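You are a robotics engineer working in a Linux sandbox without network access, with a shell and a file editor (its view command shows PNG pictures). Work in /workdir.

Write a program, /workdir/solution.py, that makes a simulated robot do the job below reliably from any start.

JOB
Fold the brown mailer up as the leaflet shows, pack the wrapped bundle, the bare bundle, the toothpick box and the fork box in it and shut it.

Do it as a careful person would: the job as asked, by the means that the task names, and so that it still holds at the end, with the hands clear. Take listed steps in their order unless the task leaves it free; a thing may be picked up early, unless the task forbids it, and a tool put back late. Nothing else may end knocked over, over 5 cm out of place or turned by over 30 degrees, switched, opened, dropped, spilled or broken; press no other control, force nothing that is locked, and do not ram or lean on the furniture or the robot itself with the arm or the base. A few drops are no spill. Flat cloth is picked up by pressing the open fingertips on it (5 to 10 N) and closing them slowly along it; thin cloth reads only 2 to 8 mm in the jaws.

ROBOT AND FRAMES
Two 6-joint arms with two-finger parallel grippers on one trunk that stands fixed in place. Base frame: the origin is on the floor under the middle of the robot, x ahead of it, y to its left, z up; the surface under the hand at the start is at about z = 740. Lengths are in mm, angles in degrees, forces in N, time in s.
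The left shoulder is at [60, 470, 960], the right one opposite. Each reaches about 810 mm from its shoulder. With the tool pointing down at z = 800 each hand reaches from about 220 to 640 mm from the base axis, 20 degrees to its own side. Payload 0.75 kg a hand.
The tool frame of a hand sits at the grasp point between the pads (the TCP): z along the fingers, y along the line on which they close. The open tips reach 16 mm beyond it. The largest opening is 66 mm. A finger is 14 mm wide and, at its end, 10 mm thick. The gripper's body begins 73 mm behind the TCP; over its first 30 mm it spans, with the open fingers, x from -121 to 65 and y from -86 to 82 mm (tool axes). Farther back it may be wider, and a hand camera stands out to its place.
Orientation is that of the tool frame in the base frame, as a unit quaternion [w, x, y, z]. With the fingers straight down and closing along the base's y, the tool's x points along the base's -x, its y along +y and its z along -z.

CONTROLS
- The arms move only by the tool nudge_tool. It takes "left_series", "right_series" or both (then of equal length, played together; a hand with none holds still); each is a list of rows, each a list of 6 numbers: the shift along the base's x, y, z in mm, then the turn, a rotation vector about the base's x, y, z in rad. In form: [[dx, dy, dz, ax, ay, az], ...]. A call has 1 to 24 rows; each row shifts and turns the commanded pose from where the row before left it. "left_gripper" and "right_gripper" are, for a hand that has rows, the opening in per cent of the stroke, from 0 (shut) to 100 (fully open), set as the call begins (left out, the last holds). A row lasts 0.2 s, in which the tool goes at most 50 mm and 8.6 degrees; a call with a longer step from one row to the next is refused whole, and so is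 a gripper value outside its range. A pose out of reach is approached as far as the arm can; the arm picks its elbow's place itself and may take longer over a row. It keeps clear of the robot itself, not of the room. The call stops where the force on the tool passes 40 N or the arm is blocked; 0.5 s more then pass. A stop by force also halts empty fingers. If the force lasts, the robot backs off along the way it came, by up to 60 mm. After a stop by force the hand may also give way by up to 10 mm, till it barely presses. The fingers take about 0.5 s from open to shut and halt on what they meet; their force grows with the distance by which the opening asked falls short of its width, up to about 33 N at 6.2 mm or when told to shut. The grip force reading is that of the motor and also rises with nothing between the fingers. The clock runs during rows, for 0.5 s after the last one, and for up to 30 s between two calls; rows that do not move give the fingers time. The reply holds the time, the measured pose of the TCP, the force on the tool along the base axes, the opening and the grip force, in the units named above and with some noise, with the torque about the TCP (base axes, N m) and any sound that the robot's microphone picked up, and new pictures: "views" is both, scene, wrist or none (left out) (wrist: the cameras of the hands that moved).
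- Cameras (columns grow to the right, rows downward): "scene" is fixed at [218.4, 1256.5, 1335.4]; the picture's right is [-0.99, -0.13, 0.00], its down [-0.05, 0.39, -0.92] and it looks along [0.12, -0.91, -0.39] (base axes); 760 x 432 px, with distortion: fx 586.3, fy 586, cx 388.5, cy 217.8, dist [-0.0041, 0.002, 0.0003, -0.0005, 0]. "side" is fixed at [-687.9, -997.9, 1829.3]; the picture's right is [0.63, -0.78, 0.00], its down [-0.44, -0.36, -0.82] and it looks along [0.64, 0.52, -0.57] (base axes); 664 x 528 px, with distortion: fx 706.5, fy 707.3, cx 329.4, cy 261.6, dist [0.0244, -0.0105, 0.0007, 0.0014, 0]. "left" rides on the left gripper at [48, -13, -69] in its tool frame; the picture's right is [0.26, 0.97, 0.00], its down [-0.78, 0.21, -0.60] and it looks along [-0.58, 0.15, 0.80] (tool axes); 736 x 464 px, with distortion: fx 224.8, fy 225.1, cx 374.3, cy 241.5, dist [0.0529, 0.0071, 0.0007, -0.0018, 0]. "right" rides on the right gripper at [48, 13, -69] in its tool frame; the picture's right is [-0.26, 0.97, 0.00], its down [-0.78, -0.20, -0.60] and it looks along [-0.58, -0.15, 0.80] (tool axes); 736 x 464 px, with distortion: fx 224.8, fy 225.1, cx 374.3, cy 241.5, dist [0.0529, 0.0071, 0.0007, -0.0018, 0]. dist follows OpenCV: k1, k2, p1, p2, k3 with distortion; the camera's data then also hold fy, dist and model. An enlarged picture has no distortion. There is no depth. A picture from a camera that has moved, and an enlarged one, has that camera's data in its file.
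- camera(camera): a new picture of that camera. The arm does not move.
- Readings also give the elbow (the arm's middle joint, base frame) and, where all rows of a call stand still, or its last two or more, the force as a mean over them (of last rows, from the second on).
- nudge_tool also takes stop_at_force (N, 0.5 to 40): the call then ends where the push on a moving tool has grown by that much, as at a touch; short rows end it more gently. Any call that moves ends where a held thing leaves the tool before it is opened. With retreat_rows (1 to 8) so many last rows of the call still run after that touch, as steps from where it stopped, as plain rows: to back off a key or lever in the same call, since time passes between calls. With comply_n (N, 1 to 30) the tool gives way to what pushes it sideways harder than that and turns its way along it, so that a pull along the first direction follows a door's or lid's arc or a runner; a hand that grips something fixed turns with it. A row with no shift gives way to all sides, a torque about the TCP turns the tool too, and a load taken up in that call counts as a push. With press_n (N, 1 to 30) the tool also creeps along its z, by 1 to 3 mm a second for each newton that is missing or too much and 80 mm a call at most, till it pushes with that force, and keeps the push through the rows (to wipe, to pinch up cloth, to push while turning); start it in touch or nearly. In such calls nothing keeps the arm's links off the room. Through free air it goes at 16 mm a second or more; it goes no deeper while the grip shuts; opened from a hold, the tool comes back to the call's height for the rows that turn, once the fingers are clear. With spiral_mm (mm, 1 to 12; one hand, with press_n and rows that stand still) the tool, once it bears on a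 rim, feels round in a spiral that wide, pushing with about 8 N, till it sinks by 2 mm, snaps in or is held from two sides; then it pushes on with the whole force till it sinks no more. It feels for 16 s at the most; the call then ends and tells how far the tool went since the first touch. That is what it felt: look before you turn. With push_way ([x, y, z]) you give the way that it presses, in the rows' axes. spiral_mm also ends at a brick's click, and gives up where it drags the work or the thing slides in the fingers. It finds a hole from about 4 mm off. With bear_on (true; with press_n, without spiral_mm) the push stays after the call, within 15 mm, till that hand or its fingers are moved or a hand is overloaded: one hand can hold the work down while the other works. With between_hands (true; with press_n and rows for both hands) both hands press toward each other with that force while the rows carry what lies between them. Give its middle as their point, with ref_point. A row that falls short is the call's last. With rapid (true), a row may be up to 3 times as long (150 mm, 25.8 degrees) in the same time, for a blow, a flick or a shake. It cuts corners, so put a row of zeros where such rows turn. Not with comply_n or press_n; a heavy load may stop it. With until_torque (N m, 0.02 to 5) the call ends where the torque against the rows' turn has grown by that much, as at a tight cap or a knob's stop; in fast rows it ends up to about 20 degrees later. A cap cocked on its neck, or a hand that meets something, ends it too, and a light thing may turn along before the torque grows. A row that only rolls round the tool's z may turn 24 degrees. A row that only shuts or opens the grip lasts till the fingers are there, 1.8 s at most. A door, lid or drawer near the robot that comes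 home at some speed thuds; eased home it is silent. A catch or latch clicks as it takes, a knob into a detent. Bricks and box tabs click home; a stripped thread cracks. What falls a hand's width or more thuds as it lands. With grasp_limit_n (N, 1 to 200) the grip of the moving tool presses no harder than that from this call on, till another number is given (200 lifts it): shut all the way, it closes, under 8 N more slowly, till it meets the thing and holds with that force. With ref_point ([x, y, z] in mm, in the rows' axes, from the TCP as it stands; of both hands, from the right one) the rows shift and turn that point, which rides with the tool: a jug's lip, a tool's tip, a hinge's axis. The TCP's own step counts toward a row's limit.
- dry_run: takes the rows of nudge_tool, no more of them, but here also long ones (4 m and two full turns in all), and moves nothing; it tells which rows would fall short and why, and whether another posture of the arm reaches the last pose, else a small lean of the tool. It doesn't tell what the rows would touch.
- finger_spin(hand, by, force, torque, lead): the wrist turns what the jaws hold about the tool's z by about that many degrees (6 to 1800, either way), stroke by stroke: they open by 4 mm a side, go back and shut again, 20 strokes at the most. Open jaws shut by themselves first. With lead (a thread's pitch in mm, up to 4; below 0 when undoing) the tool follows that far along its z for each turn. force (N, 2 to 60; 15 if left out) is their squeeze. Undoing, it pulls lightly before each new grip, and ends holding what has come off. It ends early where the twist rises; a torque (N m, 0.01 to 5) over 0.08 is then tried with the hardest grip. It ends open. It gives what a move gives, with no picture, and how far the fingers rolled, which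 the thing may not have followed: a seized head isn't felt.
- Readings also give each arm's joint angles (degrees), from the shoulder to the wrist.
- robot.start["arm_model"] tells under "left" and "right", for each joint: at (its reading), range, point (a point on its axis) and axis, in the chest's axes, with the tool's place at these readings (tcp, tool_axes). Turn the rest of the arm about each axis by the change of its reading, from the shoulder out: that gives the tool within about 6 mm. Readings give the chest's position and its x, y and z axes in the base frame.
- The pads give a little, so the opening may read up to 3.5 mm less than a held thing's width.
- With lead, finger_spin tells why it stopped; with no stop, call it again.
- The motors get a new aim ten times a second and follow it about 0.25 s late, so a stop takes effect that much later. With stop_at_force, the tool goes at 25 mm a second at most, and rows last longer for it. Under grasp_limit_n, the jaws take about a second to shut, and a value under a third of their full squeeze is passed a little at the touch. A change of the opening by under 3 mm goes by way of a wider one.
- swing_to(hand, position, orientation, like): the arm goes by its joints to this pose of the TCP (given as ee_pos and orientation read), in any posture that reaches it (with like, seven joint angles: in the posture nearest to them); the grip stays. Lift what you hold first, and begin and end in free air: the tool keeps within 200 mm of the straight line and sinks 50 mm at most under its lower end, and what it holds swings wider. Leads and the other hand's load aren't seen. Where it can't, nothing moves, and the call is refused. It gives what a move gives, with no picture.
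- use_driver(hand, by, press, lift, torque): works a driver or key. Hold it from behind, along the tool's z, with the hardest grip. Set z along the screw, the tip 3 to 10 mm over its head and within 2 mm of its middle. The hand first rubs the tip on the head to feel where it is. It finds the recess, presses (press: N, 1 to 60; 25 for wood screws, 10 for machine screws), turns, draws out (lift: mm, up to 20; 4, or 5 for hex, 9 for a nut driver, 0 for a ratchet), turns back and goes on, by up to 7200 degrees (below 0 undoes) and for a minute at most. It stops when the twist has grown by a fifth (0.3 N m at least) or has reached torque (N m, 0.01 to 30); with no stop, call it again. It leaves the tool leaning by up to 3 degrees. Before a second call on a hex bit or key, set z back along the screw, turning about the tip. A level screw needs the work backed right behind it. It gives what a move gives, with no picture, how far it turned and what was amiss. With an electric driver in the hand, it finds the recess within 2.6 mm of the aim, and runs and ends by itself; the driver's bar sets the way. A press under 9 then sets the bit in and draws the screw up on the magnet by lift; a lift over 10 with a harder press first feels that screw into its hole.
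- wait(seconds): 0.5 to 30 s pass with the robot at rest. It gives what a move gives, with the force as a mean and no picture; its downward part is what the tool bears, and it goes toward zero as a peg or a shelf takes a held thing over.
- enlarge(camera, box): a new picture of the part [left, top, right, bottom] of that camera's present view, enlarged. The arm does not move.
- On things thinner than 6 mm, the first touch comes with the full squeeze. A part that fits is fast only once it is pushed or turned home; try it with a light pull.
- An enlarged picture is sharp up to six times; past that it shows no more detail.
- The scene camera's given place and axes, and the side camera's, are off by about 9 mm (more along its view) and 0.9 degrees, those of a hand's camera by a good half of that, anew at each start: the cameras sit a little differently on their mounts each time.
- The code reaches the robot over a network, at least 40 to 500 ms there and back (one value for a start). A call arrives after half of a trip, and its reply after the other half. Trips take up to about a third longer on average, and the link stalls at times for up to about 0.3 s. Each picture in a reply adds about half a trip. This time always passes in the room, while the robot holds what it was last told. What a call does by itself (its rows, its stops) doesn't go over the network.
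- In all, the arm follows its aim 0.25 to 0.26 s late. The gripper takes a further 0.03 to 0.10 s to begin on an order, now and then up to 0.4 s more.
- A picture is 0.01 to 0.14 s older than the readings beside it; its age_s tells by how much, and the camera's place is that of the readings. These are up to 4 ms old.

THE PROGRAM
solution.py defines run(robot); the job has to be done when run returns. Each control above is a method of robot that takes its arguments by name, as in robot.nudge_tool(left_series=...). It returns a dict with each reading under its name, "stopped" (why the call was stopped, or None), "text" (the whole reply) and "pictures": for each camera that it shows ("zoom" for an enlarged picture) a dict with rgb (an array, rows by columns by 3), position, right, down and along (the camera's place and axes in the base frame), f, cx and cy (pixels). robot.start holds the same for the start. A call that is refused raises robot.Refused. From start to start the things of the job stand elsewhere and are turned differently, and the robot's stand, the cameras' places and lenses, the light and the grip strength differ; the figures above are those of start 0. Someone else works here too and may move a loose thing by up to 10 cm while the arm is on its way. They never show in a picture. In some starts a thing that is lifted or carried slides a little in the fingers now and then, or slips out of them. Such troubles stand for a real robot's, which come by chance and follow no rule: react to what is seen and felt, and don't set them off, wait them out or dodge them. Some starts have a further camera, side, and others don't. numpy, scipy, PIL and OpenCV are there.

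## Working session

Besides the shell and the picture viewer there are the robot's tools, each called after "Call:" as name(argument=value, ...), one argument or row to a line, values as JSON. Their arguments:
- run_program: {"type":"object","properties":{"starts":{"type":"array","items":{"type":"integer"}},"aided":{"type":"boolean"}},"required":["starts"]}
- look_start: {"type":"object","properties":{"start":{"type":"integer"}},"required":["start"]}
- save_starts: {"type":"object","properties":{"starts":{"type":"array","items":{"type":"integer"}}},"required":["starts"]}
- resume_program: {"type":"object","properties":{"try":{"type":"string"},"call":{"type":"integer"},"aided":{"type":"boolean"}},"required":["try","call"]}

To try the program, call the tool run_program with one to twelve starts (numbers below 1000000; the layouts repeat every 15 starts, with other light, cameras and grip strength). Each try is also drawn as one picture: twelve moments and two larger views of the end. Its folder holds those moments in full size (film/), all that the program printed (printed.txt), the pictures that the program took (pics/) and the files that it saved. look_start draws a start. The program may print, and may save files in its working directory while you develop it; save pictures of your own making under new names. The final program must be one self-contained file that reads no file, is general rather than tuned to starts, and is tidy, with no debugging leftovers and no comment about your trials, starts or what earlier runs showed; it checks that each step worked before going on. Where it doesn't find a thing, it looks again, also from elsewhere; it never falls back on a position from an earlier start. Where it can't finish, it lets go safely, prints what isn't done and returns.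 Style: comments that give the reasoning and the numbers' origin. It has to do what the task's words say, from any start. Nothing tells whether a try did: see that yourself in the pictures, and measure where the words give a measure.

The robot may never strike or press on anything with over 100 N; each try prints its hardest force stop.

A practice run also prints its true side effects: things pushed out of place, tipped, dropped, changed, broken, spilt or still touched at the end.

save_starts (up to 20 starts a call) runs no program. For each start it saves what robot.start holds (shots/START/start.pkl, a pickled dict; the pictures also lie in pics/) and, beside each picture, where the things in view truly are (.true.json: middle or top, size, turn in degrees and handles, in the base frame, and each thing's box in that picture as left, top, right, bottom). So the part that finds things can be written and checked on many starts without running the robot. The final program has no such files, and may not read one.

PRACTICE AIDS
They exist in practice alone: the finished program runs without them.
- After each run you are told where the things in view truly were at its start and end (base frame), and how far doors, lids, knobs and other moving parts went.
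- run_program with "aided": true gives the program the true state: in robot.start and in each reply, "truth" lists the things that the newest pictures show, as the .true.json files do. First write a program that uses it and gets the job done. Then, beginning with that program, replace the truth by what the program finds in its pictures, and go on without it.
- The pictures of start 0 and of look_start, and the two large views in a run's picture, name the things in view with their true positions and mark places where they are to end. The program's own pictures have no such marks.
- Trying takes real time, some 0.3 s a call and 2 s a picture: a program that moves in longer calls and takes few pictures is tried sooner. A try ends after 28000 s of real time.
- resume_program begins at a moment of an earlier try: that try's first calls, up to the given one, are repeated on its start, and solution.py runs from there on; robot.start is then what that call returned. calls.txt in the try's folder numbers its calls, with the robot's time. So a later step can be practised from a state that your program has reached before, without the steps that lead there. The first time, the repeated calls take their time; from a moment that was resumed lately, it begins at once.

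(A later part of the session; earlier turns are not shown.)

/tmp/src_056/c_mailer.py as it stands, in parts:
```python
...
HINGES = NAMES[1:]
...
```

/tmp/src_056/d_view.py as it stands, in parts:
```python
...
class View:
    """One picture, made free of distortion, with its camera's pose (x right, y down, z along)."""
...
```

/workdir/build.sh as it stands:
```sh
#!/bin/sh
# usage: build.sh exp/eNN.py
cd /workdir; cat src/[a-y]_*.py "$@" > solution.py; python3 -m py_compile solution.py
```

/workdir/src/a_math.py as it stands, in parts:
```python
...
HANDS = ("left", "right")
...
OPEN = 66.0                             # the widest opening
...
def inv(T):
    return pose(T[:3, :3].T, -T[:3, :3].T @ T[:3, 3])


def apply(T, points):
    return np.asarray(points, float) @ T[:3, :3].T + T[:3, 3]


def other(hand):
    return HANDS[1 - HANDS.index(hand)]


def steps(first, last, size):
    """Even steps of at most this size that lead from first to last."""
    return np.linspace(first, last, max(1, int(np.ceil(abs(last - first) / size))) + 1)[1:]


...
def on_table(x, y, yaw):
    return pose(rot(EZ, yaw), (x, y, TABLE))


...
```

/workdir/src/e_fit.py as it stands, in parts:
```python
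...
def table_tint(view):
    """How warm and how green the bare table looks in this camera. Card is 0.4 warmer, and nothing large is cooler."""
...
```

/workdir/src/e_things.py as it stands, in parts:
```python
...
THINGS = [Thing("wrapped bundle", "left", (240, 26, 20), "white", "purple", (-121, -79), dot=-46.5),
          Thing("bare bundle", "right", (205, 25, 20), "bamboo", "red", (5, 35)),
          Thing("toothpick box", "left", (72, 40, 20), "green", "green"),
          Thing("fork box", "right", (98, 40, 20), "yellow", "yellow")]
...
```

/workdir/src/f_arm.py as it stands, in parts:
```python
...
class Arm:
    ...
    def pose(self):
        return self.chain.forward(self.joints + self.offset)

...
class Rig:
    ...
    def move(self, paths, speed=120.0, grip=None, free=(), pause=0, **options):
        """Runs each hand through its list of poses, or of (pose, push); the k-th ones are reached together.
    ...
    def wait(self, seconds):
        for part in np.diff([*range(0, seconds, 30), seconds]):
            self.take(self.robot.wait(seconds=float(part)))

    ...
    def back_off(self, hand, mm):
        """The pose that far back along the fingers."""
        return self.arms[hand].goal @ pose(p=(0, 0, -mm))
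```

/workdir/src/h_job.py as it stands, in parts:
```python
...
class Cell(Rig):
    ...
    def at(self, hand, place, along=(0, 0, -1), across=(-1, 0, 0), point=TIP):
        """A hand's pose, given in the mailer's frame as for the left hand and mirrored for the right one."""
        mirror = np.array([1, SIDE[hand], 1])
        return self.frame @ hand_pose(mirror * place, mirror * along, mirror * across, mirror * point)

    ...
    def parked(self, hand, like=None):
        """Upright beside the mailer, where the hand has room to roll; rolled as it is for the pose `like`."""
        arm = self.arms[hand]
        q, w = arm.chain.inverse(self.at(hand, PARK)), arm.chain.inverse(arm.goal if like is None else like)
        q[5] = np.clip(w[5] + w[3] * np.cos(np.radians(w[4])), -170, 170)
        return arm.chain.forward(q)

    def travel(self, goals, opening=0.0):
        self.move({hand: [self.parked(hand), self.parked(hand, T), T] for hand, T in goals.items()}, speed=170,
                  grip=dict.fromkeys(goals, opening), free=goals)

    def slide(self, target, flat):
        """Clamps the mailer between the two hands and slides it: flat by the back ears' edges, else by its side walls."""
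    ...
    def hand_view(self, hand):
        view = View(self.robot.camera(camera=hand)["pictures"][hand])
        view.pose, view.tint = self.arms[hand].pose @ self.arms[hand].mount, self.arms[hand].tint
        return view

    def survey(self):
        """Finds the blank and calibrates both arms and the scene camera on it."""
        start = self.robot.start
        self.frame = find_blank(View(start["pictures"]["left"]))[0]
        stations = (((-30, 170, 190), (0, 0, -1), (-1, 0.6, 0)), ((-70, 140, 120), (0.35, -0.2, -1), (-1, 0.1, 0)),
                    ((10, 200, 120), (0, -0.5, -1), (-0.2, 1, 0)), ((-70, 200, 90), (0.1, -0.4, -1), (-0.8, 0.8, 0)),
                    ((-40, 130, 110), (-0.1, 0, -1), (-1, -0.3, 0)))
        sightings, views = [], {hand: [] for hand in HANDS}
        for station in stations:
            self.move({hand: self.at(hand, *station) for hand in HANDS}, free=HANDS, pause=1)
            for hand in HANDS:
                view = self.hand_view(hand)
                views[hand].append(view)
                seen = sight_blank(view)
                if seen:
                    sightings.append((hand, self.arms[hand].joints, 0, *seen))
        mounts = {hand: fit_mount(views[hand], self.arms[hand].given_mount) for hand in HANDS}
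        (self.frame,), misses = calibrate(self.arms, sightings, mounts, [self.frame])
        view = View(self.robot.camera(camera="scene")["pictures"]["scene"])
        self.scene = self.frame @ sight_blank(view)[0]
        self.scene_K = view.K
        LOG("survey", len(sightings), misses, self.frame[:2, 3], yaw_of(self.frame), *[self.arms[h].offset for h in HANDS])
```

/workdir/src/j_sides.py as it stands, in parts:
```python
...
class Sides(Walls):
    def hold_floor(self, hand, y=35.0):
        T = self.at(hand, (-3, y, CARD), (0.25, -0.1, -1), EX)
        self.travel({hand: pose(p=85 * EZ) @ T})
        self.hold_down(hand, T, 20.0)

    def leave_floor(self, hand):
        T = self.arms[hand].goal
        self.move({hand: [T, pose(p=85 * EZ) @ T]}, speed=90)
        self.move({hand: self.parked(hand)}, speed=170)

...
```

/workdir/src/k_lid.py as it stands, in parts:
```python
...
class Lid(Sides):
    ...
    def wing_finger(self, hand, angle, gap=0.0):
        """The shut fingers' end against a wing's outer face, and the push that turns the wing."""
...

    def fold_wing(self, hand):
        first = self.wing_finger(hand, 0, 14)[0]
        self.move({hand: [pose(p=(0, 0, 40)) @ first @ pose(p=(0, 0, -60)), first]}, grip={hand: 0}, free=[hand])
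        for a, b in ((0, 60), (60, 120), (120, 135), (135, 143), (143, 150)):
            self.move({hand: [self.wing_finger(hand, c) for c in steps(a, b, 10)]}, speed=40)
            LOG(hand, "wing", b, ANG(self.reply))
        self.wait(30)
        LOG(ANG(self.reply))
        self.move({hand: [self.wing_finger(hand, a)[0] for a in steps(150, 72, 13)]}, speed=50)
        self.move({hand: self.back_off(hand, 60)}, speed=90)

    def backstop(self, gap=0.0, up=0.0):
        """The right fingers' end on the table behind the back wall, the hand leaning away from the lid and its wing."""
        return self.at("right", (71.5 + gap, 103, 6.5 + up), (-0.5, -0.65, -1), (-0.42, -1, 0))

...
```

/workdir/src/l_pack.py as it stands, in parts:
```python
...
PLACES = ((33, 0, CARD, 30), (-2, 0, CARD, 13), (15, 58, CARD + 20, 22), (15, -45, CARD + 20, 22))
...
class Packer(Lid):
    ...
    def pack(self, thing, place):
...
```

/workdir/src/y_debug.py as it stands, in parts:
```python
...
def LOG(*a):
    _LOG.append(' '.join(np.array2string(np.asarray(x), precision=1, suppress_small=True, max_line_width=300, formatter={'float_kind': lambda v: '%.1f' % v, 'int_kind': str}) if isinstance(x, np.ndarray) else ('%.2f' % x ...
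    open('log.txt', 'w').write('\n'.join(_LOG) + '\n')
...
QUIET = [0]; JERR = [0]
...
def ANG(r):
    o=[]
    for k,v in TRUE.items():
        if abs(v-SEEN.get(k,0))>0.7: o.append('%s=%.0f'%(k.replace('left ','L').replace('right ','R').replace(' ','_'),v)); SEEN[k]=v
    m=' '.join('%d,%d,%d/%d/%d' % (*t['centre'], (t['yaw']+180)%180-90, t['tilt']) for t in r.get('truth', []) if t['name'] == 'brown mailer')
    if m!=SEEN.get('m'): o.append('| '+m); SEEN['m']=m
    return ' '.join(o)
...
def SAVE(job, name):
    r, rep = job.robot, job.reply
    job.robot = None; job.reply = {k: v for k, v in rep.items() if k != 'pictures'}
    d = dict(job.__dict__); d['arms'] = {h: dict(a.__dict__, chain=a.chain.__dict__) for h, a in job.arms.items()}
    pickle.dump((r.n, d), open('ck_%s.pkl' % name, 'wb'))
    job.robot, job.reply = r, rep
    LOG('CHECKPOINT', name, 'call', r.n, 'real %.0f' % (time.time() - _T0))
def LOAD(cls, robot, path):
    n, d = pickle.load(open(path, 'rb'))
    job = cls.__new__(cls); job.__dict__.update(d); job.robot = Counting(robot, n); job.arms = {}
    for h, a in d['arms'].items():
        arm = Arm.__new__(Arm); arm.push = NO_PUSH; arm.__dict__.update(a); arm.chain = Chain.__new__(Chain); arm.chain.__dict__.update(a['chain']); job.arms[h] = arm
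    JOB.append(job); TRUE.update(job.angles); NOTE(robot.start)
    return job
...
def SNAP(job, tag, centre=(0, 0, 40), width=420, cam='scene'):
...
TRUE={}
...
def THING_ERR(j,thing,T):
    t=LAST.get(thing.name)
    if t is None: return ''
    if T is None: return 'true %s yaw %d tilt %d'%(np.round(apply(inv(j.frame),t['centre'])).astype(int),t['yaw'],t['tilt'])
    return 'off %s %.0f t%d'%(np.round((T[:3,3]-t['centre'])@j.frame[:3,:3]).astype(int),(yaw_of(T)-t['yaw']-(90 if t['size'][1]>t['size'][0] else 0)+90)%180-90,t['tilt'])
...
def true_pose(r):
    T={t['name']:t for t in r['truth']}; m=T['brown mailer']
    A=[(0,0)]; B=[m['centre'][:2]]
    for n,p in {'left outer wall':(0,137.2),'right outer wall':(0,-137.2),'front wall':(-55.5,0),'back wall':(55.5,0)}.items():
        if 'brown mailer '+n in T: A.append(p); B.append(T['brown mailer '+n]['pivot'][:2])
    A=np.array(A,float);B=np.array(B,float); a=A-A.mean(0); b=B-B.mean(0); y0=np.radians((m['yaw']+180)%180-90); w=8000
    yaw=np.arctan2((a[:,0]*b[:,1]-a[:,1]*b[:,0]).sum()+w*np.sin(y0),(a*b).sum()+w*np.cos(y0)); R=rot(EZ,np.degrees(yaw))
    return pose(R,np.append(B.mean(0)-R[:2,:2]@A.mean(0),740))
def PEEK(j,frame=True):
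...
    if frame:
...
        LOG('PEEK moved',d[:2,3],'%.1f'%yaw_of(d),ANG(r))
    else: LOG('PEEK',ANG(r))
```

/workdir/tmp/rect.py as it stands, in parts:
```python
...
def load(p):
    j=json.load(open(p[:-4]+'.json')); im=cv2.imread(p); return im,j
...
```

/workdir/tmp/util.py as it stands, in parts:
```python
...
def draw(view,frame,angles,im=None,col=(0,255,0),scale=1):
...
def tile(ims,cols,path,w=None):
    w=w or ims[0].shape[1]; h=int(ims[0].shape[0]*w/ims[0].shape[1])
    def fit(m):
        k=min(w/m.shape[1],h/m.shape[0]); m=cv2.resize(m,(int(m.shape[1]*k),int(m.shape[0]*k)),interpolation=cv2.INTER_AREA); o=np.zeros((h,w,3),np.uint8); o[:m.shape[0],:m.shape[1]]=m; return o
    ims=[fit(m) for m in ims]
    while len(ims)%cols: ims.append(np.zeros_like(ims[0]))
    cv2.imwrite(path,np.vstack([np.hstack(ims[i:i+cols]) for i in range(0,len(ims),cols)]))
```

```bash
cd /workdir; cat src/x_geom.py src/y_debug.py exp/e23.py exp/e26.py exp/e28.py; cat tmp/show.sh tmp/fake.py; ls exp
```

```text
from scipy.spatial import cKDTree, ConvexHull
def _box(x,y,z): return np.array([(a,b,c) for a in x for b in y for c in z],float)
def _surf(V,d=3.5):
    H=ConvexHull(V); out=[]
    for t in V[H.simplices]:
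        n=int(max(np.linalg.norm(t[0]-t[1]),np.linalg.norm(t[0]-t[2]),np.linalg.norm(t[1]-t[2]))/d)+1
        a,b=np.meshgrid(np.arange(n+1),np.arange(n+1)); k=a+b<=n
        out.append(t[0]+a[k,None]/n*(t[1]-t[0])+b[k,None]/n*(t[2]-t[0]))
    P=np.concatenate(out); return P[np.unique(np.round(P/(d*.7)).astype(int),axis=0,return_index=True)[1]]
PAD=_box((-7,7),(0,9.5),(16,-13)); FING0=_box((-7.8,7.8),(1.5,15.4),(-13,-20.5))
FING=_box((-17.8,14),(1.5,23.3),(-20.5,-44)); FING2=_box((-25.7,25.7),(4,25.3),(-44,-73))
def _cyl(r,z0,z1): return np.array([(r*np.cos(a),r*np.sin(a),z) for a in np.arange(8)*np.pi/4 for z in (z0,z1)])
def _fixed(s): return {'rail':_box((-21,21),(-82,82),(-73,-99)),'plate':_box((-34,34),(-35,35),(-95,-99)),'cube':_box((39,65),(-s*13-13,-s*13+13),(-67,-93)),'motor':_box((-39,14),(-23,23),(-88,-133)),
   'd405':np.array([(x,y,z) for x,z in ((-118,-114),(-103,-90),(-62,-113),(-76,-138),(-38,-133),(-38,-115)) for y in (-23,23)],float),'wrist':_cyl(40,-133,-225)}
_S={'pad':_surf(PAD,2),'fing':np.concatenate([_surf(FING),_surf(FING0)]),'fing2':_surf(FING2)}; _F={h:{k:(V,_surf(V,4.5)) for k,V in _fixed(SIDE[h]).items()} for h in HANDS}
_FORE=_cyl(36,0,300); _FORES=_surf(_FORE,9)
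_DT={n:cv2.distanceTransform((PANEL_MAP!=k).astype(np.uint8),cv2.DIST_L2,5)/MAP_SCALE for k,n in enumerate(NAMES)}
def card_gap(P,poses,names=NAMES):
    best=(1e9,None)
    for n in names:
        L=apply(inv(poses[n]),P); c=(L[:,:2]-MAP_ORIGIN)*MAP_SCALE; cc=np.clip(c,0,np.array(PANEL_MAP.shape[::-1])-1); i=np.round(cc).astype(int)
        d=np.hypot(_DT[n][i[:,1],i[:,0]]+np.linalg.norm(c-cc,axis=1)/MAP_SCALE,np.maximum(np.abs(L[:,2])-1.5,0)).min()
        if d<best[0]: best=(d,n)
    return best

def cloud(hand,chain,q,g):
    T,ax,pt=chain.frames(q); out={}
    for s,n in ((1,'+'),(-1,'-')):
        for k in ('pad','fing','fing2'): out[k+n]=apply(T,(_S[k][::3]+[0,g/2,0])*[1,s,1])
    for k,(V,S) in _F[hand].items(): out[k]=apply(T,S[::3])
    out['fore']=apply(hand_pose(pt[2],pt[3]-pt[2],ax[1],np.zeros(3)),_FORES[::2])
    return out
CHECK=[1]
def PLAN(rig,plan,speed,grip):
    if not CHECK[0] or getattr(rig,'frame',None) is None: return
    poses=panel_poses(rig.frame,{**rig.angles,**TRUE}); worst={}; n=len(plan['left'])
    moving=[h for h in HANDS if np.abs(plan[h][-1][0]-rig.arms[h].aim-rig.arms[h].offset).max()>0.5]
    if not moving: return
    for i in range(n):
        C={h:cloud(h,rig.arms[h].chain,plan[h][i][0],(grip or {}).get(h,rig.arms[h].opening)) for h in HANDS}
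        for h in moving:
            for k,P in C[h].items():
                found=[]
                if k[:3] not in ("pad","fin") or (speed>=100 and i>=2): found.append((*card_gap(P,poses),6))
                if k[:3] not in ('pad','fin'): found.append((P[:,2].min()-TABLE,'table',25))
                found.append((np.maximum(P[:,0]-160,P[:,2]-838).min(),'stand',8))
                found.append((np.maximum(np.maximum(640-P[:,0],P[:,1]+80),P[:,2]-980).min(),'leaflet',10))
                for d,name,lim in found:
                    key='%s %s/%s'%(h[0].upper(),k.strip('+-'),name)
                    if d<lim and d<worst.get(key,(99,))[0]: worst[key]=(d,i)
        if i%2==0:
            d=cKDTree(np.concatenate(list(C['left'].values()))[::2]).query(np.concatenate(list(C['right'].values()))[::2],distance_upper_bound=40)[0].min()
            if d<25 and d<worst.get('hands',(99,))[0]: worst['hands']=(d,i)
    if worst:
        import sys
        f=sys._getframe(2); LOG('  NEAR %s:%s:%d'%((f.f_back or f).f_code.co_name,f.f_code.co_name,f.f_lineno),'#%d'%(rig.robot.n+1),'; '.join('%s %.0f@%d/%d'%(k,d,i,n) for k,(d,i) in worst.items()))


import pickle
_LOG = []
_T0 = time.time()
def LOG(*a):
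    _LOG.append(' '.join(np.array2string(np.asarray(x), precision=1, suppress_small=True, max_line_width=300, formatter={'float_kind': lambda v: '%.1f' % v, 'int_kind': str}) if isinstance(x, np.ndarray) else ('%.2f' % x if isinstance(x, (float, np.floating)) else str(x)) for x in a))
    open('log.txt', 'w').write('\n'.join(_LOG) + '\n')
_CALLS = [0]
QUIET = [0]; JERR = [0]
DATA = []
def TRACE(rig, paths):
    if QUIET[0] and not rig.reply['stopped'] and 'out of reach' not in rig.reply['text']: return
    r = rig.reply
    o = ['  #%d t=%.1f' % (rig.robot.n, r['time_s'])]
    for h in paths:
        a = rig.arms[h]
        F = getattr(rig, 'frame', np.eye(4))
        o += [h[0].upper(), apply(inv(F), tip_of(a.pose)), 'err', (tip_of(a.pose) - tip_of(a.goal)) @ F[:3, :3], 'F', np.round(a.force).astype(int)] + (['op', '%.1f' % a.opening] if a.opening > 0.3 else [])
    if JERR[0]: o += [np.round(10 * (rig.arms[h].joints - rig.arms[h].aim)).astype(int) for h in paths]
    if r['stopped']: o += ['STOPPED', r['stopped'][:230]]
    extra = [l for l in r['text'].split('\n') if not l.startswith(('time_s', 'left', 'right', 'chest')) and l.strip()]
    if 'truth' in r: o += [ANG(r)]
    LOG(*o, *[e[:150] for e in extra if 'picture' not in e and 'camera' not in e and not e.startswith('stop')], *[l[:200] for l in r['text'].split('\n') if 'out of reach' in l])
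SEEN={}
def ANG(r):
    o=[]
    for k,v in TRUE.items():
        if abs(v-SEEN.get(k,0))>0.7: o.append('%s=%.0f'%(k.replace('left ','L').replace('right ','R').replace(' ','_'),v)); SEEN[k]=v
    m=' '.join('%d,%d,%d/%d/%d' % (*t['centre'], (t['yaw']+180)%180-90, t['tilt']) for t in r.get('truth', []) if t['name'] == 'brown mailer')
    if m!=SEEN.get('m'): o.append('| '+m); SEEN['m']=m
    return ' '.join(o)
class Counting:
    def __init__(self, robot, n=0):
        self._r, self.n, self.start, self.Refused = robot, n, robot.start, robot.Refused
        self.last = robot.start; NOTE(robot.start)
    def __getattr__(self, name):
        f = getattr(self._r, name)
        def g(**k):
            self.n += 1
            r = f(**k); NOTE(r); self.last = r
            for l in r['text'].split('\n'):
                if any(w in l for w in ('click', 'thud', 'sound', 'crack', 'heard')): LOG('  SOUND #%d' % self.n, l[:160])
            return r
        return g
def SAVE(job, name):
    r, rep = job.robot, job.reply
    job.robot = None; job.reply = {k: v for k, v in rep.items() if k != 'pictures'}
    d = dict(job.__dict__); d['arms'] = {h: dict(a.__dict__, chain=a.chain.__dict__) for h, a in job.arms.items()}
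    pickle.dump((r.n, d), open('ck_%s.pkl' % name, 'wb'))
    job.robot, job.reply = r, rep
    LOG('CHECKPOINT', name, 'call', r.n, 'real %.0f' % (time.time() - _T0))
def LOAD(cls, robot, path):
    n, d = pickle.load(open(path, 'rb'))
    job = cls.__new__(cls); job.__dict__.update(d); job.robot = Counting(robot, n); job.arms = {}
    for h, a in d['arms'].items():
        arm = Arm.__new__(Arm); arm.push = NO_PUSH; arm.__dict__.update(a); arm.chain = Chain.__new__(Chain); arm.chain.__dict__.update(a['chain']); job.arms[h] = arm
    JOB.append(job); TRUE.update(job.angles); NOTE(robot.start)
    return job
_SN = [0]
def SNAP(job, tag, centre=(0, 0, 40), width=420, cam='scene'):
    c = apply(inv(job.scene), apply(job.frame, centre)); uv = c[:2] / c[2] * job.scene_K[0, 0] + job.scene_K[:2, 2]; w = width / c[2] * job.scene_K[0, 0]
    x0 = np.clip(uv[0] - w / 2, 0, 760 - w); y0 = np.clip(uv[1] - w * 0.284, 0, 432 - w * .568)
    r = job.robot.enlarge(camera='scene', box=[int(x0), int(y0), int(x0 + w), int(y0 + w * 0.568)])
    im = np.ascontiguousarray(r['pictures']['zoom']['rgb'][..., ::-1]).copy(); _SN[0] += 1
    cv2.putText(im, '%d %s' % (_SN[0], tag), (5, 24), 0, 0.8, (0, 0, 255), 2); cv2.imwrite('snap_%02d.jpg' % _SN[0], im)
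    LOG('SNAP', _SN[0], tag, ANG(r), *[x for h,a in job.arms.items() for x in (h[0].upper(), (tip_of(a.pose)-tip_of(a.goal))@job.frame[:3,:3], 'op%.1f'%a.opening)])
    return r


def run(robot):
    try: go(robot)
    except Trouble as e:
        LOG('TROUBLE',e)
        if JOB: SNAP(JOB[0],'trouble',(0,0,60),560)
JOB=[]
TRUE={}
def short(n): return n[13:].replace('wall top','top').replace(' wall','').replace('lid wing','wing').replace('tuck flap','tuck')
LAST={}
def THING_ERR(j,thing,T):
    t=LAST.get(thing.name)
    if t is None: return ''
    if T is None: return 'true %s yaw %d tilt %d'%(np.round(apply(inv(j.frame),t['centre'])).astype(int),t['yaw'],t['tilt'])
    return 'off %s %.0f t%d'%(np.round((T[:3,3]-t['centre'])@j.frame[:3,:3]).astype(int),(yaw_of(T)-t['yaw']-(90 if t['size'][1]>t['size'][0] else 0)+90)%180-90,t['tilt'])
def NOTE(r):
    for t in r.get('truth',[]):
        if t['name'] in [k.name for k in THINGS]+['brown mailer']:
            o=LAST.get(t['name']); c=np.array(t['centre']); LAST[t['name']]=t
            if o and np.linalg.norm(c-o['centre'])>12 and c[2]<752 and o['centre'][2]<752 and t['name']!='brown mailer': LOG('  MOVED',t['name'],'t=%.0f'%r.get('time_s',0),np.array(o['centre']),o['yaw'],'->',c,t['yaw'],t['tilt'],'hands',*[tip_of(a.pose) for j in JOB for a in j.arms.values()])
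    for t in r.get('truth',[]):
        if 'now' in t and t['name'].startswith('brown mailer '): TRUE[short(t['name'])]=t['now']
def true_pose(r):
    T={t['name']:t for t in r['truth']}; m=T['brown mailer']
    A=[(0,0)]; B=[m['centre'][:2]]
    for n,p in {'left outer wall':(0,137.2),'right outer wall':(0,-137.2),'front wall':(-55.5,0),'back wall':(55.5,0)}.items():
        if 'brown mailer '+n in T: A.append(p); B.append(T['brown mailer '+n]['pivot'][:2])
    A=np.array(A,float);B=np.array(B,float); a=A-A.mean(0); b=B-B.mean(0); y0=np.radians((m['yaw']+180)%180-90); w=8000
    yaw=np.arctan2((a[:,0]*b[:,1]-a[:,1]*b[:,0]).sum()+w*np.sin(y0),(a*b).sum()+w*np.cos(y0)); R=rot(EZ,np.degrees(yaw))
    return pose(R,np.append(B.mean(0)-R[:2,:2]@A.mean(0),740))
def PEEK(j,frame=True):
    r=j.robot.last; j.angles.update({k:v for k,v in TRUE.items() if k in HINGES})
    if frame:
        F=getattr(j,'bias',np.eye(4))@true_pose(r); d=inv(j.frame)@F; j.frame=F
        LOG('PEEK moved',d[:2,3],'%.1f'%yaw_of(d),ANG(r))
    else: LOG('PEEK',ANG(r))


def go(robot):
    j=LOAD(Sides,robot,'/workdir/runs/055_start4/ck_45right.pkl'); QUIET[0]=1; ANG(robot.start)
    for hand in ('right','left'):
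        if hand=='left':
            j.hold_floor(other(hand),80)
            j.raise_side(hand); PEEK(j); SAVE(j,'45'+hand)
        if TRUE[hand+' outer']<20: return
        j.roll_side(hand)
        j.move({hand:j.parked(hand)}); j.leave_floor(other(hand)); PEEK(j); SAVE(j,'E'+hand)
        SNAP(j,'done',(0,0,60),480)
        if j.clicks<2: return


def go(robot):
    j=LOAD(Lid,robot,'/workdir/runs/061_start4/ck_broken.pkl'); QUIET[0]=1; j.angles['back']=89; ANG(robot.start)
    j.close_lid(); LOG(ANG(j.reply))
    j.wait(30); LOG(ANG(j.reply)); j.wait(30); SNAP(j,'end',(0,-60,70),360)


def go(robot):
    j=Packer(Counting(robot)); JOB.append(j); QUIET[0]=1; CHECK[0]=0
    j.survey(); y=j.frame[1,3]; j.bias=j.frame@inv(true_pose(robot.start))
    j.slide(on_table(383,y+np.clip(30-y,-10,10),0),True); j.hand_view('left'); PEEK(j)
    for thing,place in zip(THINGS,PLACES):
        j.pack(thing,place)
    j.hand_view('left'); j.hand_view('right')
    LOG('END',*[THING_ERR(j,t,None) for t in THINGS],'real %.0f'%(time.time()-_T0))
#!/bin/sh
# usage: show.sh [ids] [cols]  -> log and snaps of the newest run
cd /workdir; d=$(ls -d runs/* | tail -1); echo $d; cut -c1-${W:-420} $d/log.txt | tail -${N:-60}; grep -A12 Traceback $d/printed.txt | tail -8; python3 tmp/snaps.py $(basename $d) ${1:-all} ${2:-3} 2>/dev/null
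# dry run of steps with an ideal robot: prints the clearance warnings
exec(open('/workdir/tmp/geom.py').read())
def LOG(*a): print(*[np.round(x,1) if isinstance(x,(np.ndarray,float)) else x for x in a])
def SNAP(*a,**k): pass
def TRACE(*a): pass
def SAVE(*a): pass
class Fake:
    n=0; t=0
    def __init__(s,j): s.j=j; s.g={h:a.opening for h,a in j.arms.items()}
    def reply(s):
        r={'stopped':None,'text':'','time_s':s.t,'truth':[]}
        for h,a in s.j.arms.items():
            T=a.chain.forward(a.aim); x,y,z,w=Rotation.from_matrix(T[:3,:3]).as_quat()
            r.update({h+'_orientation':[w,x,y,z],h+'_ee_pos':T[:3,3],h+'_joint angles':np.insert(a.aim,2,0),h+'_opening':s.g[h],h+'_ft_force':[0,0,0]})
        return r
    def nudge_tool(s,**k):
        s.n+=1; s.t+=0.8+0.2*len(k['left_series'])
        for h in HANDS:
            R=np.array(k[h+'_series']); assert np.linalg.norm(R[:,:3],axis=1).max()<50 and np.degrees(np.linalg.norm(R[:,3:],axis=1).max())<8.6, ('row too long',h,np.round(R,2))
            if h+'_gripper' in k: s.g[h]=k[h+'_gripper']*.66
        return s.reply()
    def wait(s,seconds): s.t+=seconds; return s.reply()
def fake(cls,path,frame=None):
    class R: start={}; Refused=Exception
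    j=LOAD(cls,R,path); j.robot=Fake(j)
    if frame is not None:
        for a in j.arms.values(): a.aim=a.chain.inverse(frame@inv(j.frame)@a.goal)-a.offset; a.joints=a.aim.copy(); a.sent=a.command(a.aim)
        j.frame=frame
    return j
e01.py
e02.py
e03.py
e04.py
e05.py
e06.py
e07.py
e08.py
e09.py
e10.py
e11.py
e12.py
e13.py
e14.py
e15.py
e16.py
e17.py
e18.py
e19.py
e20.py
e21.py
e22.py
e23.py
e24.py
e25.py
e26.py
e27.py
e28.py
e29.py
```

```bash
cd /workdir; cat exp/e29.py; cat exp/e24.py exp/e25.py; cat tmp/snaps.py; cat tmp/geom.py | head -60; ls runs/056_start4 runs/063_start4; tail -5 runs/056_start4/calls.txt
```

```text
def go(robot):
    j=Packer(Counting(robot)); JOB.append(j); QUIET[0]=1; CHECK[0]=0
    j.survey(); y=j.frame[1,3]; SAVE(j,'survey'); QUIET[0]=0
    for tgt,n in (((383,-5,0),6),((360,10,-10),4),((385,-10,5),8),((365,-5,0),6)):
        j.slide_mailer(on_table(*tgt),press=n); j.hand_view('left'); PEEK(j); QUIET[0]=1


def go(robot):
    j=LOAD(Sides,robot,'/workdir/runs/007_start4/ck_survey.pkl'); QUIET[0]=1; CHECK[0]=0
    h='left'; A=j.arms[h]
    def P(y,z,across): return hand_pose(np.array((490,y,TABLE+z)),-EZ,np.array(across,float))
    edge=None; D={}
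    for name,across in (('y',(-1,0,0)),('-x',(0,1,0)),('+x',(0,-1,0))):
        j.move({h:[P(640,120,across)]},grip={h:0},free=[h])
        j.move({h:[P(640,-8,across)]},free=[h])
        if edge is None:
            for y in np.arange(634,500,-6.):
                j.move({h:P(y,-8,across)},speed=40)
                if tip_of(A.pose)[1]-y>5: break
            edge=tip_of(A.pose)[1]-9.5; LOG('edge',edge)
        j.move({h:[P(edge+45,-8,across),P(edge+45,-66,across)]},free=[h])
        rows=[]
        for d in np.arange(66,3,-2.):
            y=edge+8+0.3*d
            j.move({h:[P(y+14,-d,across),P(y,-d,across),(P(y-3,-d,across),-5*EY)]},speed=40)
            rows.append(apply(inv(A.pose),(490,edge,TABLE)))
        LOG(name,' '.join('%.0f:%.1f'%(r[2],r[0] if 'x' in name else r[1]) for r in rows))
        j.move({h:[P(edge+45,0,across),P(edge+45,120,across)]})


def go(robot):
    j=LOAD(Lid,robot,'/workdir/runs/056_start4/ck_Eleft.pkl'); QUIET[0]=1; ANG(robot.start)
    j.hold_front('right')
    j.fold_tuck('left'); PEEK(j); j.angles['tuck']=TRUE['tuck']
    j.fold_wing('left'); PEEK(j)
    j.move({'left':j.parked('left')}); j.leave_front('right'); PEEK(j); SAVE(j,'Fleft')
    j.hold_front('left')
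    j.fold_wing('right'); PEEK(j)
    j.move({'right':j.parked('right')}); j.leave_front('left'); PEEK(j); SAVE(j,'Fright')
    SNAP(j,'done',(0,0,110),520)
import sys,glob,cv2,numpy as np
d=sorted(glob.glob('/workdir/runs/%s*'%sys.argv[1]))[-1]; fs=sorted(glob.glob(d+'/snap_*.jpg'))
cols=int(sys.argv[3]) if len(sys.argv)>3 else 3
if len(sys.argv)>2 and sys.argv[2]!='all': fs=[d+'/snap_%02d.jpg'%int(i) for i in sys.argv[2].split(',')]
w=min(760,1500//cols); h=int(w*.571)
ims=[cv2.resize(cv2.imread(f),(w,h),interpolation=cv2.INTER_AREA) for f in fs]
while len(ims)%cols: ims.append(np.zeros_like(ims[0]))
cv2.imwrite('/workdir/tmp/p.png',np.vstack([np.hstack(ims[i:i+cols]) for i in range(0,len(ims),cols)]))
exec(open('/workdir/tmp/util.py').read())
from scipy.spatial import cKDTree, ConvexHull
def _box(x,y,z): return np.array([(a,b,c) for a in x for b in y for c in z],float)
def _surf(V,d=3.5):
    H=ConvexHull(V); out=[]
    for t in V[H.simplices]:
        n=int(max(np.linalg.norm(t[0]-t[1]),np.linalg.norm(t[0]-t[2]),np.linalg.norm(t[1]-t[2]))/d)+1
        a,b=np.meshgrid(np.arange(n+1),np.arange(n+1)); k=a+b<=n
        out.append(t[0]+a[k,None]/n*(t[1]-t[0])+b[k,None]/n*(t[2]-t[0]))
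    P=np.concatenate(out); return P[np.unique(np.round(P/(d*.7)).astype(int),axis=0,return_index=True)[1]]
PAD=_box((-7,7),(0,9.5),(16,-20.5))
FING=_box((-17.8,14),(1.5,23.3),(-20.5,-44)); FING2=_box((-25.7,25.7),(4,25.3),(-44,-73))
def _cyl(r,z0,z1): return np.array([(r*np.cos(a),r*np.sin(a),z) for a in np.arange(8)*np.pi/4 for z in (z0,z1)])
def _fixed(s): return {'rail':_box((-21,21),(-82,82),(-73,-99)),'plate':_box((-34,34),(-35,35),(-95,-99)),'cube':_box((39,65),(-s*13-13,-s*13+13),(-67,-93)),'motor':_box((-39,14),(-23,23),(-88,-133)),
   'd405':np.array([(x,y,z) for x,z in ((-118,-114),(-103,-90),(-62,-113),(-76,-138),(-38,-133),(-38,-115)) for y in (-23,23)],float),'wrist':_cyl(40,-133,-225)}
_S={'pad':_surf(PAD,2),'fing':_surf(FING),'fing2':_surf(FING2)}; _F={h:{k:(V,_surf(V,4.5)) for k,V in _fixed(SIDE[h]).items()} for h in HANDS}
_FORE=_cyl(36,0,300); _FORES=_surf(_FORE,9)
_start=pickle.load(open('/workdir/shots/0/start.pkl','rb')); CH={h:Chain(_start,h) for h in HANDS}; 
def parts(hand,T,g=0,q=None):
    out={}
    for s,n in ((1,'+'),(-1,'-')):
        for k,V in (('pad',PAD),('fing',FING),('fing2',FING2)): out[k+n]=tuple(apply(T,(P+[0,g/2,0])*[1,s,1]) for P in (V,_S[k]))
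    for k,(V,S) in _F[hand].items(): out[k]=(apply(T,V),apply(T,S))
    q=CH[hand].inverse(T); _,ax,pt=CH[hand].frames(q)
    F=hand_pose(pt[2],pt[3]-pt[2],ax[1],np.zeros(3)); out['fore']=(apply(F,_FORE),apply(F,_FORES))
    return out,q
_DT={n:cv2.distanceTransform((PANEL_MAP!=k).astype(np.uint8),cv2.DIST_L2,5)/MAP_SCALE for k,n in enumerate(NAMES)}
def card_gap(P,poses,names=NAMES):
    best=(1e9,None)
    for n in names:
        L=apply(inv(poses[n]),P); c=(L[:,:2]-MAP_ORIGIN)*MAP_SCALE; cc=np.clip(c,0,np.array(PANEL_MAP.shape[::-1])-1); i=np.round(cc).astype(int)
        d=np.hypot(_DT[n][i[:,1],i[:,0]]+np.linalg.norm(c-cc,axis=1)/MAP_SCALE,np.maximum(np.abs(L[:,2])-1.5,0)).min()
        if d<best[0]: best=(d,n)
    return best
def gaps(frame,angles,hands,limit=12,skip=('pad+','pad-')):
    """hands: {hand:(T,opening)} -> text of everything nearer than limit"""
    poses=panel_poses(frame,angles); out=[]; PP={}
    for h,(T,g) in hands.items():
        P,q=parts(h,T,g); PP[h]=P; m=CH[h].margin(T); o=[]
        if m<limit or abs(q[4])<12 or abs(q[3])>150: o.append('LIMIT %.0f q=%s'%(m,np.round(q).astype(int)))
        for k,(V,S) in P.items():
            if k in skip: continue
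            d,n=card_gap(S,poses)
            if d<(limit if k[:4]!='fing' else 1.5): o.append('%s/%s %.0f'%(k,n,d))
            z=S[:,2].min()-TABLE
            if k[:4]!='fing' and z<25+limit/2: o.append('%s/table %.0f'%(k,z))
            st=np.maximum(S[:,0]-160,S[:,2]-838).min()
            if st<limit: o.append('%s/stand %.0f'%(k,st))
            lf=np.maximum(np.maximum(640-S[:,0],S[:,1]+80),S[:,2]-980).min()
            if lf<limit: o.append('%s/leaflet %.0f'%(k,lf))
        out.append(h[0].upper()+': '+', '.join(o))
    if len(PP)==2:
        A,B=[np.concatenate([s for v,s in PP[h].values()]) for h in HANDS]; d,i=cKDTree(A).query(B); k=d.argmin()
        nm=[np.concatenate([[n]*len(s) for n,(v,s) in PP[h].items()]) for h in HANDS]
        if d[k]<limit+15: out.append('hands %s/%s %.0f'%(nm[0][i[k]],nm[1][k],d[k]))
    return ' | '.join(out)
def show(frame,angles,hands,az=-60,el=25,size=480,span=520,centre=(0,0,70),text=''):
    d=np.array([np.cos(np.radians(az))*np.cos(np.radians(el)),np.sin(np.radians(az))*np.cos(np.radians(el)),np.sin(np.radians(el))]); d=frame[:3,:3]@d
    r=unit(np.cross(EZ,d)); u=np.cross(d,r); c=apply(frame,centre); Z=np.full((size,size),-1e9); im=np.full((size,size,3),255,np.uint8)
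    yy,xx=np.mgrid[:size,:size]
runs/056_start4:
calls.txt
ck_45left.pkl
ck_Eleft.pkl
ck_Eright.pkl
ck_downleft.pkl
ck_downright.pkl
film
film.png
log.txt
pics
printed.txt
snap_01.jpg
snap_02.jpg
solution.py

runs/063_start4:
calls.txt
ck_in.pkl
film
film.png
log.txt
pics
printed.txt
snap_01.jpg
snap_02.jpg
snap_03.jpg
snap_04.jpg
snap_05.jpg
snap_06.jpg
solution.py
192 690.5 s nudge_tool
193 692.6 s nudge_tool
194 696.1 s nudge_tool
195 698.2 s nudge_tool
196 698.4 s enlarge
```

View /workdir/start0/pics/000_scene.png

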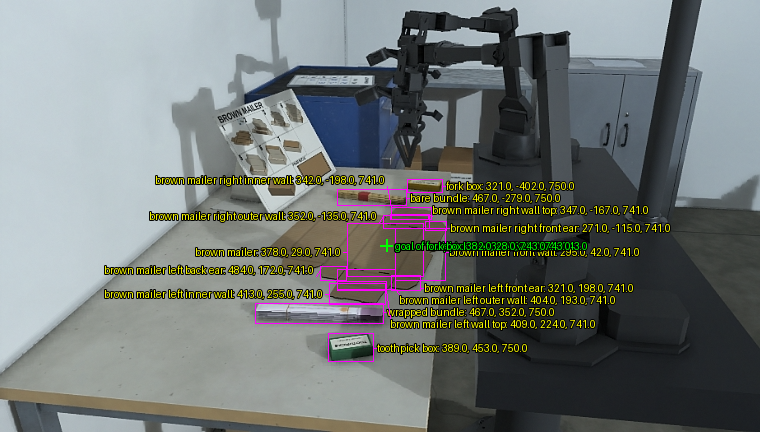

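```bash
cd /workdir
python3 - <<'EOF'
import re
s=open('src/k_lid.py').read()
a=s.index('    def fold_wing'); b=s.index('    def backstop')
s=s[:a]+'''    def fold_wing(self, hand, angle):
        rest = self.angles[f"{hand} wing"]
        first = self.wing_finger(hand, rest, 14)[0]
        self.move({hand: [pose(p=(0, 0, 40)) @ first @ pose(p=(0, 0, -60)), first]}, grip={hand: 0}, free=[hand])
        self.move({hand: [self.wing_finger(hand, a) for a in steps(rest, angle, 10)]}, speed=40)
        self.wait(15)
        LOG(hand, "wing", angle, ANG(self.reply))
        self.move({hand: [self.wing_finger(hand, a)[0] for a in steps(angle, 68, 13)]}, speed=50)
        self.move({hand: self.back_off(hand, 60)}, speed=90)

'''+s[b:]
open('src/k_lid.py','w').write(s)
s=open('src/h_job.py').read()
s=s.replace('''    def survey(self):''','''    def scene_view(self, width=600.0):
        """The mailer's part of the scene camera's picture, enlarged."""
        x, y, depth = apply(inv(self.scene), apply(self.frame, (30, 0, 70)))
        half = np.array([1, self.scene_size[1] / self.scene_size[0]]) * width / 2 / depth * self.scene_K[0, 0]
        middle = np.clip(self.scene_K[:2] @ (x / depth, y / depth, 1), half, self.scene_size - half)
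        view = View(self.robot.enlarge(camera="scene", box=[int(v) for v in (*(middle - half), *(middle + half))])["pictures"]["zoom"])
        view.pose = self.scene @ inv(self.scene_given) @ view.given
        return view

    def survey(self):''')
s=s.replace("self.scene_K = view.K","self.scene_K, self.scene_size, self.scene_given, self.scene_tint = view.K, view.size, view.given, table_tint(view)")
open('src/h_job.py','w').write(s)
s=open('src/y_debug.py').read()
s+='''_SH=[0]
def SHOT(j,tag,hands=HANDS,scene=True):
    vs={h:j.hand_view(h) for h in hands}
    if scene: vs['scene']=j.scene_view()
    _SH[0]+=1
    d=dict(tag=tag,frame=j.frame,angles=dict(j.angles),true=dict(TRUE),truth=j.robot.last['truth'],bias=getattr(j,'bias',np.eye(4)),arms={h:(a.pose,a.opening,a.joints+a.offset) for h,a in j.arms.items()},
           views={k:dict(png=cv2.imencode('.png',v.rgb)[1],K=v.K,pose=v.pose,tint=getattr(v,'tint',j.scene_tint)) for k,v in vs.items()})
    pickle.dump(d,open('shot_%02d_%s.pkl'%(_SH[0],tag),'wb'))
def OLD(j,start):
    st=pickle.load(open('/workdir/shots/%d/start.pkl'%start,'rb'))
    for h in HANDS: j.arms[h].tint=table_tint(View(st['pictures'][h]))
    v=View(st['pictures']['scene']); j.scene_size,j.scene_given,j.scene_tint=v.size,v.given,table_tint(v)
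'''
open('src/y_debug.py','w').write(s)
EOF
cat > exp/e30.py <<'EOF'


def go(robot):
    j=LOAD(Packer,robot,'/workdir/runs/056_start4/ck_Eleft.pkl'); OLD(j,4); QUIET[0]=1; ANG(robot.start)
    j.slide(on_table(361,35,4),False); j.hand_view('left'); PEEK(j); SAVE(j,'slid')
    for h in ('right','left'):
        j.hold_floor(other(h)); j.fold_wing(h,132); j.move({h:j.parked(h)},speed=170); j.leave_floor(other(h)); PEEK(j)
    SAVE(j,'wings')
    for k,st in enumerate((((-60,170,170),(0,0,-1),(-1,0.7,0)),((-70,150,170),(0.4,-0.4,-1),(-1,0.7,0)),((-70,190,150),(0.7,-0.9,-1),(0.6,-0.8,0)))):
        j.travel({h:j.at(h,*st) for h in HANDS},OPEN); SHOT(j,'wings%d'%k,scene=k==0)
    j.move({h:j.parked(h) for h in HANDS},speed=170)
    for thing,place in zip(THINGS,PLACES):
        j.pack(thing,place); PEEK(j); SNAP(j,thing.name,(0,0,60),420)
    SAVE(j,'packed')
    j.travel({h:j.at(h,(-70,150,170),(0.4,-0.4,-1),(-1,0.7,0)) for h in HANDS},OPEN); SHOT(j,'packed')
    LOG('END',*[THING_ERR(j,t,None) for t in THINGS],'real %.0f'%(time.time()-_T0))
EOF
./build.sh exp/e30.py; cat tmp/util.py | head -30
```

```text
import json, glob, pickle, sys
sys.path.insert(0,'/workdir/tmp')
for _f in sorted(glob.glob('/workdir/src/[a-y]_*.py')): exec(compile(open(_f).read(),_f,'exec'))
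np.set_printoptions(precision=2,suppress=True,linewidth=200)
def loadpic(p):
    j=json.load(open(p[:-4]+'.json')); j['rgb']=cv2.imread(p)[...,::-1]; return j
def true_frame(things):
    T={t['name']:t for t in things}
    c=np.array(T['brown mailer']['centre'][:2]); yaw=np.radians(T['brown mailer']['yaw']+90)
    F={'left inner wall':(0,201),'right inner wall':(0,-201),'left outer wall':(0,137.2),'right outer wall':(0,-137.2),'left wall top':(0,194.4),'right wall top':(0,-194.4),'front wall':(-55.5,0),'back wall':(55.5,0),'left front ear':(-84.7,133.8),'right front ear':(-84.7,-133.8),'left back ear':(84.7,133.8),'right back ear':(84.7,-133.8)}
    A=[(0,0)];B=[c]
    for n,p in F.items():
        if 'brown mailer '+n in T: A.append(p);B.append(T['brown mailer '+n]['pivot'][:2])
    A=np.array(A,float);B=np.array(B,float); a=A-A.mean(0); b=B-B.mean(0)
    yaw=np.arctan2((a[:,0]*b[:,1]-a[:,1]*b[:,0]).sum(),(a*b).sum()); R=rot(EZ,np.degrees(yaw))
    return pose(R,np.append(B.mean(0)-R[:2,:2]@A.mean(0),740))
def draw(view,frame,angles,im=None,col=(0,255,0),scale=1):
    if im is None: im=cv2.resize(np.ascontiguousarray(view.rgb[...,::-1]),None,fx=scale,fy=scale,interpolation=cv2.INTER_CUBIC)
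    P=panel_poses(frame,angles)
    for n in NAMES:
        c=np.array(PANELS[n][3],float); pts=np.concatenate([np.linspace(a,b,12) for a,b in zip(c,np.roll(c,-1,0))])
        W=apply(P[n],np.c_[pts,np.zeros(len(pts))]); uv,d=view.project(W)
        k,t=cast(P,view.pose[:3,3],W-view.pose[:3,3]); vis=(t>0.985)&(d>5)
        uv=(uv+0.5)*scale-0.5
        for i in range(len(uv)-1):
            if vis[i] and vis[i+1] and np.abs(uv[i:i+2]).max()<5000: cv2.line(im,tuple(np.round(uv[i]*8).astype(int)),tuple(np.round(uv[i+1]*8).astype(int)),col,1,cv2.LINE_AA,3)
    return im
def tile(ims,cols,path,w=None):
    w=w or ims[0].shape[1]; h=int(ims[0].shape[0]*w/ims[0].shape[1])
    def fit(m):
```

Call:
resume_program(
  try="056_start4",
  call=195,
  aided=true,
)

```text
start 4: the program ran to its end; ended at 866 s after 46 calls; force stops 0; side effects: none; picture: runs/070_start4/film.png
truly, at the start (base frame, mm): brown mailer middle [379.0, 57.0, 741.0], turned -99.0 degrees; wrapped bundle middle [453.0, 365.0, 750.0], turned -85.0 degrees; brown mailer inside top [383.0, 56.0, 743.0], turned -99.0 degrees; bare bundle middle [526.0, -305.0, 750.0], turned -96.0 degrees; toothpick box middle [355.0, 471.0, 750.0], turned -35.0 degrees; fork box middle [414.0, -402.0, 750.0], turned -6.0 degrees; brown mailer right wall top middle [347.0, -138.0, 741.0], turned to 0.0 degrees (shut 90.0, open 0.0); brown mailer right inner wall middle [342.0, -169.0, 741.0], turned to 0.0 degrees (shut 90.0, open 0.0); brown mailer right outer wall middle [352.0, -107.0, 741.0], turned to 0.0 degrees (shut 90.0, open 0.0); brown mailer left front ear middle [323.0, 226.0, 741.0], turned to -0.0 degrees (shut 90.0, open 0.0); brown mailer left outer wall middle [406.0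, 221.0, 741.0], turned to 0.0 degrees (shut 90.0, open 0.0); brown mailer right front ear middle [272.0, -86.0, 741.0], turned to -0.0 degrees (shut 90.0, open 0.0); brown mailer left wall top middle [411.0, 252.0, 741.0], turned to 0.0 degrees (shut 90.0, open 0.0); brown mailer left inner wall middle [416.0, 283.0, 741.0], turned to 0.0 degrees (shut 90.0, open 0.0); brown mailer right back ear middle [435.0, -113.0, 741.0], turned to 0.0 degrees (shut 90.0, open 0.0); brown mailer left back ear middle [486.0, 200.0, 741.0], turned to 0.0 degrees (shut 90.0, open 0.0)
truly, at the end (base frame, mm): brown mailer middle [361.0, 33.0, 741.0], turned -87.0 degrees; wrapped bundle middle [522.0, 399.0, 750.0], turned -84.0 degrees; brown mailer inside top [365.0, 33.0, 743.0], turned -87.0 degrees; bare bundle middle [526.0, -305.0, 750.0], turned -96.0 degrees; toothpick box middle [355.0, 471.0, 750.0], turned -35.0 degrees; fork box middle [414.0, -402.0, 750.0], turned -6.0 degrees; brown mailer right lid wing middle [403.0, -95.0, 853.0], turned to 77.2 degrees (shut 90.0, open 0.0); brown mailer left lid wing middle [386.0, 162.0, 853.0], turned to 85.8 degrees (shut 90.0, open 0.0); brown mailer right wall top middle [369.0, -101.0, 799.0], turned to 77.9 degrees (shut 90.0, open 0.0); brown mailer left wall top middle [353.0, 167.0, 799.0], turned to 86.4 degrees (shut 90.0, open 0.0); brown mailer left front ear middle [319.0, 165.0, 771.0], turned to 89.4 degrees (shut 90.0, open 0.0); brown mailer right front ear middle [336.0, -103.0, 771.0], turned to 89.5 degrees (shut 90.0, open 0.0); brown mailer right inner wall middle [369.0, -97.0, 772.0], turned to 101.2 degrees (shut 90.0, open 0.0); brown mailer right outer wall middle [370.0, -104.0, 770.0], turned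 to 89.6 degrees (shut 90.0, open 0.0); brown mailer left outer wall middle [353.0, 170.0, 770.0], turned to 89.5 degrees (shut 90.0, open 0.0); brown mailer left inner wall middle [353.0, 163.0, 771.0], turned to 92.8 degrees (shut 90.0, open 0.0)
truly, parts that move: brown mailer right wall top turns from 90 (shut) to 0 (open) degrees: 0 at the start, 0 to 79.5 on the way, 77.9 at the end; brown mailer right inner wall turns from 90 (shut) to 0 (open) degrees: 0 at the start, 0 to 101.2 on the way, 101.2 at the end; brown mailer right outer wall turns from 90 (shut) to 0 (open) degrees: 0 at the start, 0 to 90.4 on the way, 89.6 at the end; brown mailer left front ear turns from 90 (shut) to 0 (open) degrees: -0 at the start, -0 to 90 on the way, 89.4 at the end; brown mailer left outer wall turns from 90 (shut) to 0 (open) degrees: 0 at the start, 0 to 90.4 on the way, 89.5 at the end; brown mailer right front ear turns from 90 (shut) to 0 (open) degrees: -0 at the start, -0 to 90 on the way, 89.5 at the end; brown mailer left wall top turns from 90 (shut) to 0 (open) degrees: 0 at the start, 0 to 87.2 on the way, 86.4 at the end; brown mailer left inner wall turns from 90 (shut) to 0 (open) degrees: 0 at the start, 0 to 92.8 on the way, 92.8 at the end
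```

```bash
cd /workdir; tmp/show.sh; ls runs/070_start4
```

```text
runs/070_start4
PEEK moved [0.5 -3.0] -0.5 | 362,32,741/3/0
CHECKPOINT slid call 203 real 21
right wing 132 Rtop=78 Rwing=131 Rinner=101 back=88
PEEK moved [-0.6 1.0] -0.2 Rwing=77 | 361,33,741/3/0
left wing 132 Ltop=86 Lwing=144 Linner=93 back=91 | 362,34,741/3/0
PEEK moved [0.3 -0.0] 0.2 Lwing=86 | 361,33,741/3/0
CHECKPOINT wings call 232 real 159
TROUBLE the left arm does not reach far enough
SNAP 1 trouble  L [-0.7 0.5 -2.4] op66.0 R [-0.1 -0.2 -2.5] op65.8
calls.txt
ck_slid.pkl
ck_wings.pkl
film
film.png
log.txt
pics
printed.txt
shot_01_wings0.pkl
shot_02_wings1.pkl
snap_01.jpg
solution.py
```

```bash
cd /workdir; sed -n 30,60p tmp/util.py; cat >> tmp/util.py <<'EOF'
def load_shot(p):
    d=pickle.load(open(p,'rb')); V={}
    for k,v in d['views'].items():
        K=v['K']; T=v['pose']
        w=View(dict(rgb=cv2.imdecode(v['png'],1),f=K[0,0],fy=K[1,1],cx=K[0,2],cy=K[1,2],right=T[:3,0],down=T[:3,1],along=T[:3,2],position=T[:3,3])); w.tint=v['tint']; V[k]=w
    d['V']=V; d['tframe']=d['bias']@true_pose(d); d['tangles']={**d['angles'],**{k:v for k,v in d['true'].items() if k in HINGES}}
    return d
EOF
cat > tmp/t1.py <<'EOF'
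exec(open('/workdir/tmp/util.py').read())
ims=[]
for p in sorted(glob.glob('/workdir/runs/070_start4/shot_*')):
    d=load_shot(p)
    for k,v in d['V'].items(): ims.append(np.ascontiguousarray(v.rgb[...,::-1]))
ims.append(draw(load_shot(sorted(glob.glob('/workdir/runs/070_start4/shot_*'))[0])['V']['scene'],d['tframe'],d['tangles']))
tile(ims,2,'/workdir/tmp/p.png',736)
EOF
python3 tmp/t1.py
```

```text
    def fit(m):
        k=min(w/m.shape[1],h/m.shape[0]); m=cv2.resize(m,(int(m.shape[1]*k),int(m.shape[0]*k)),interpolation=cv2.INTER_AREA); o=np.zeros((h,w,3),np.uint8); o[:m.shape[0],:m.shape[1]]=m; return o
    ims=[fit(m) for m in ims]
    while len(ims)%cols: ims.append(np.zeros_like(ims[0]))
    cv2.imwrite(path,np.vstack([np.hstack(ims[i:i+cols]) for i in range(0,len(ims),cols)]))
```

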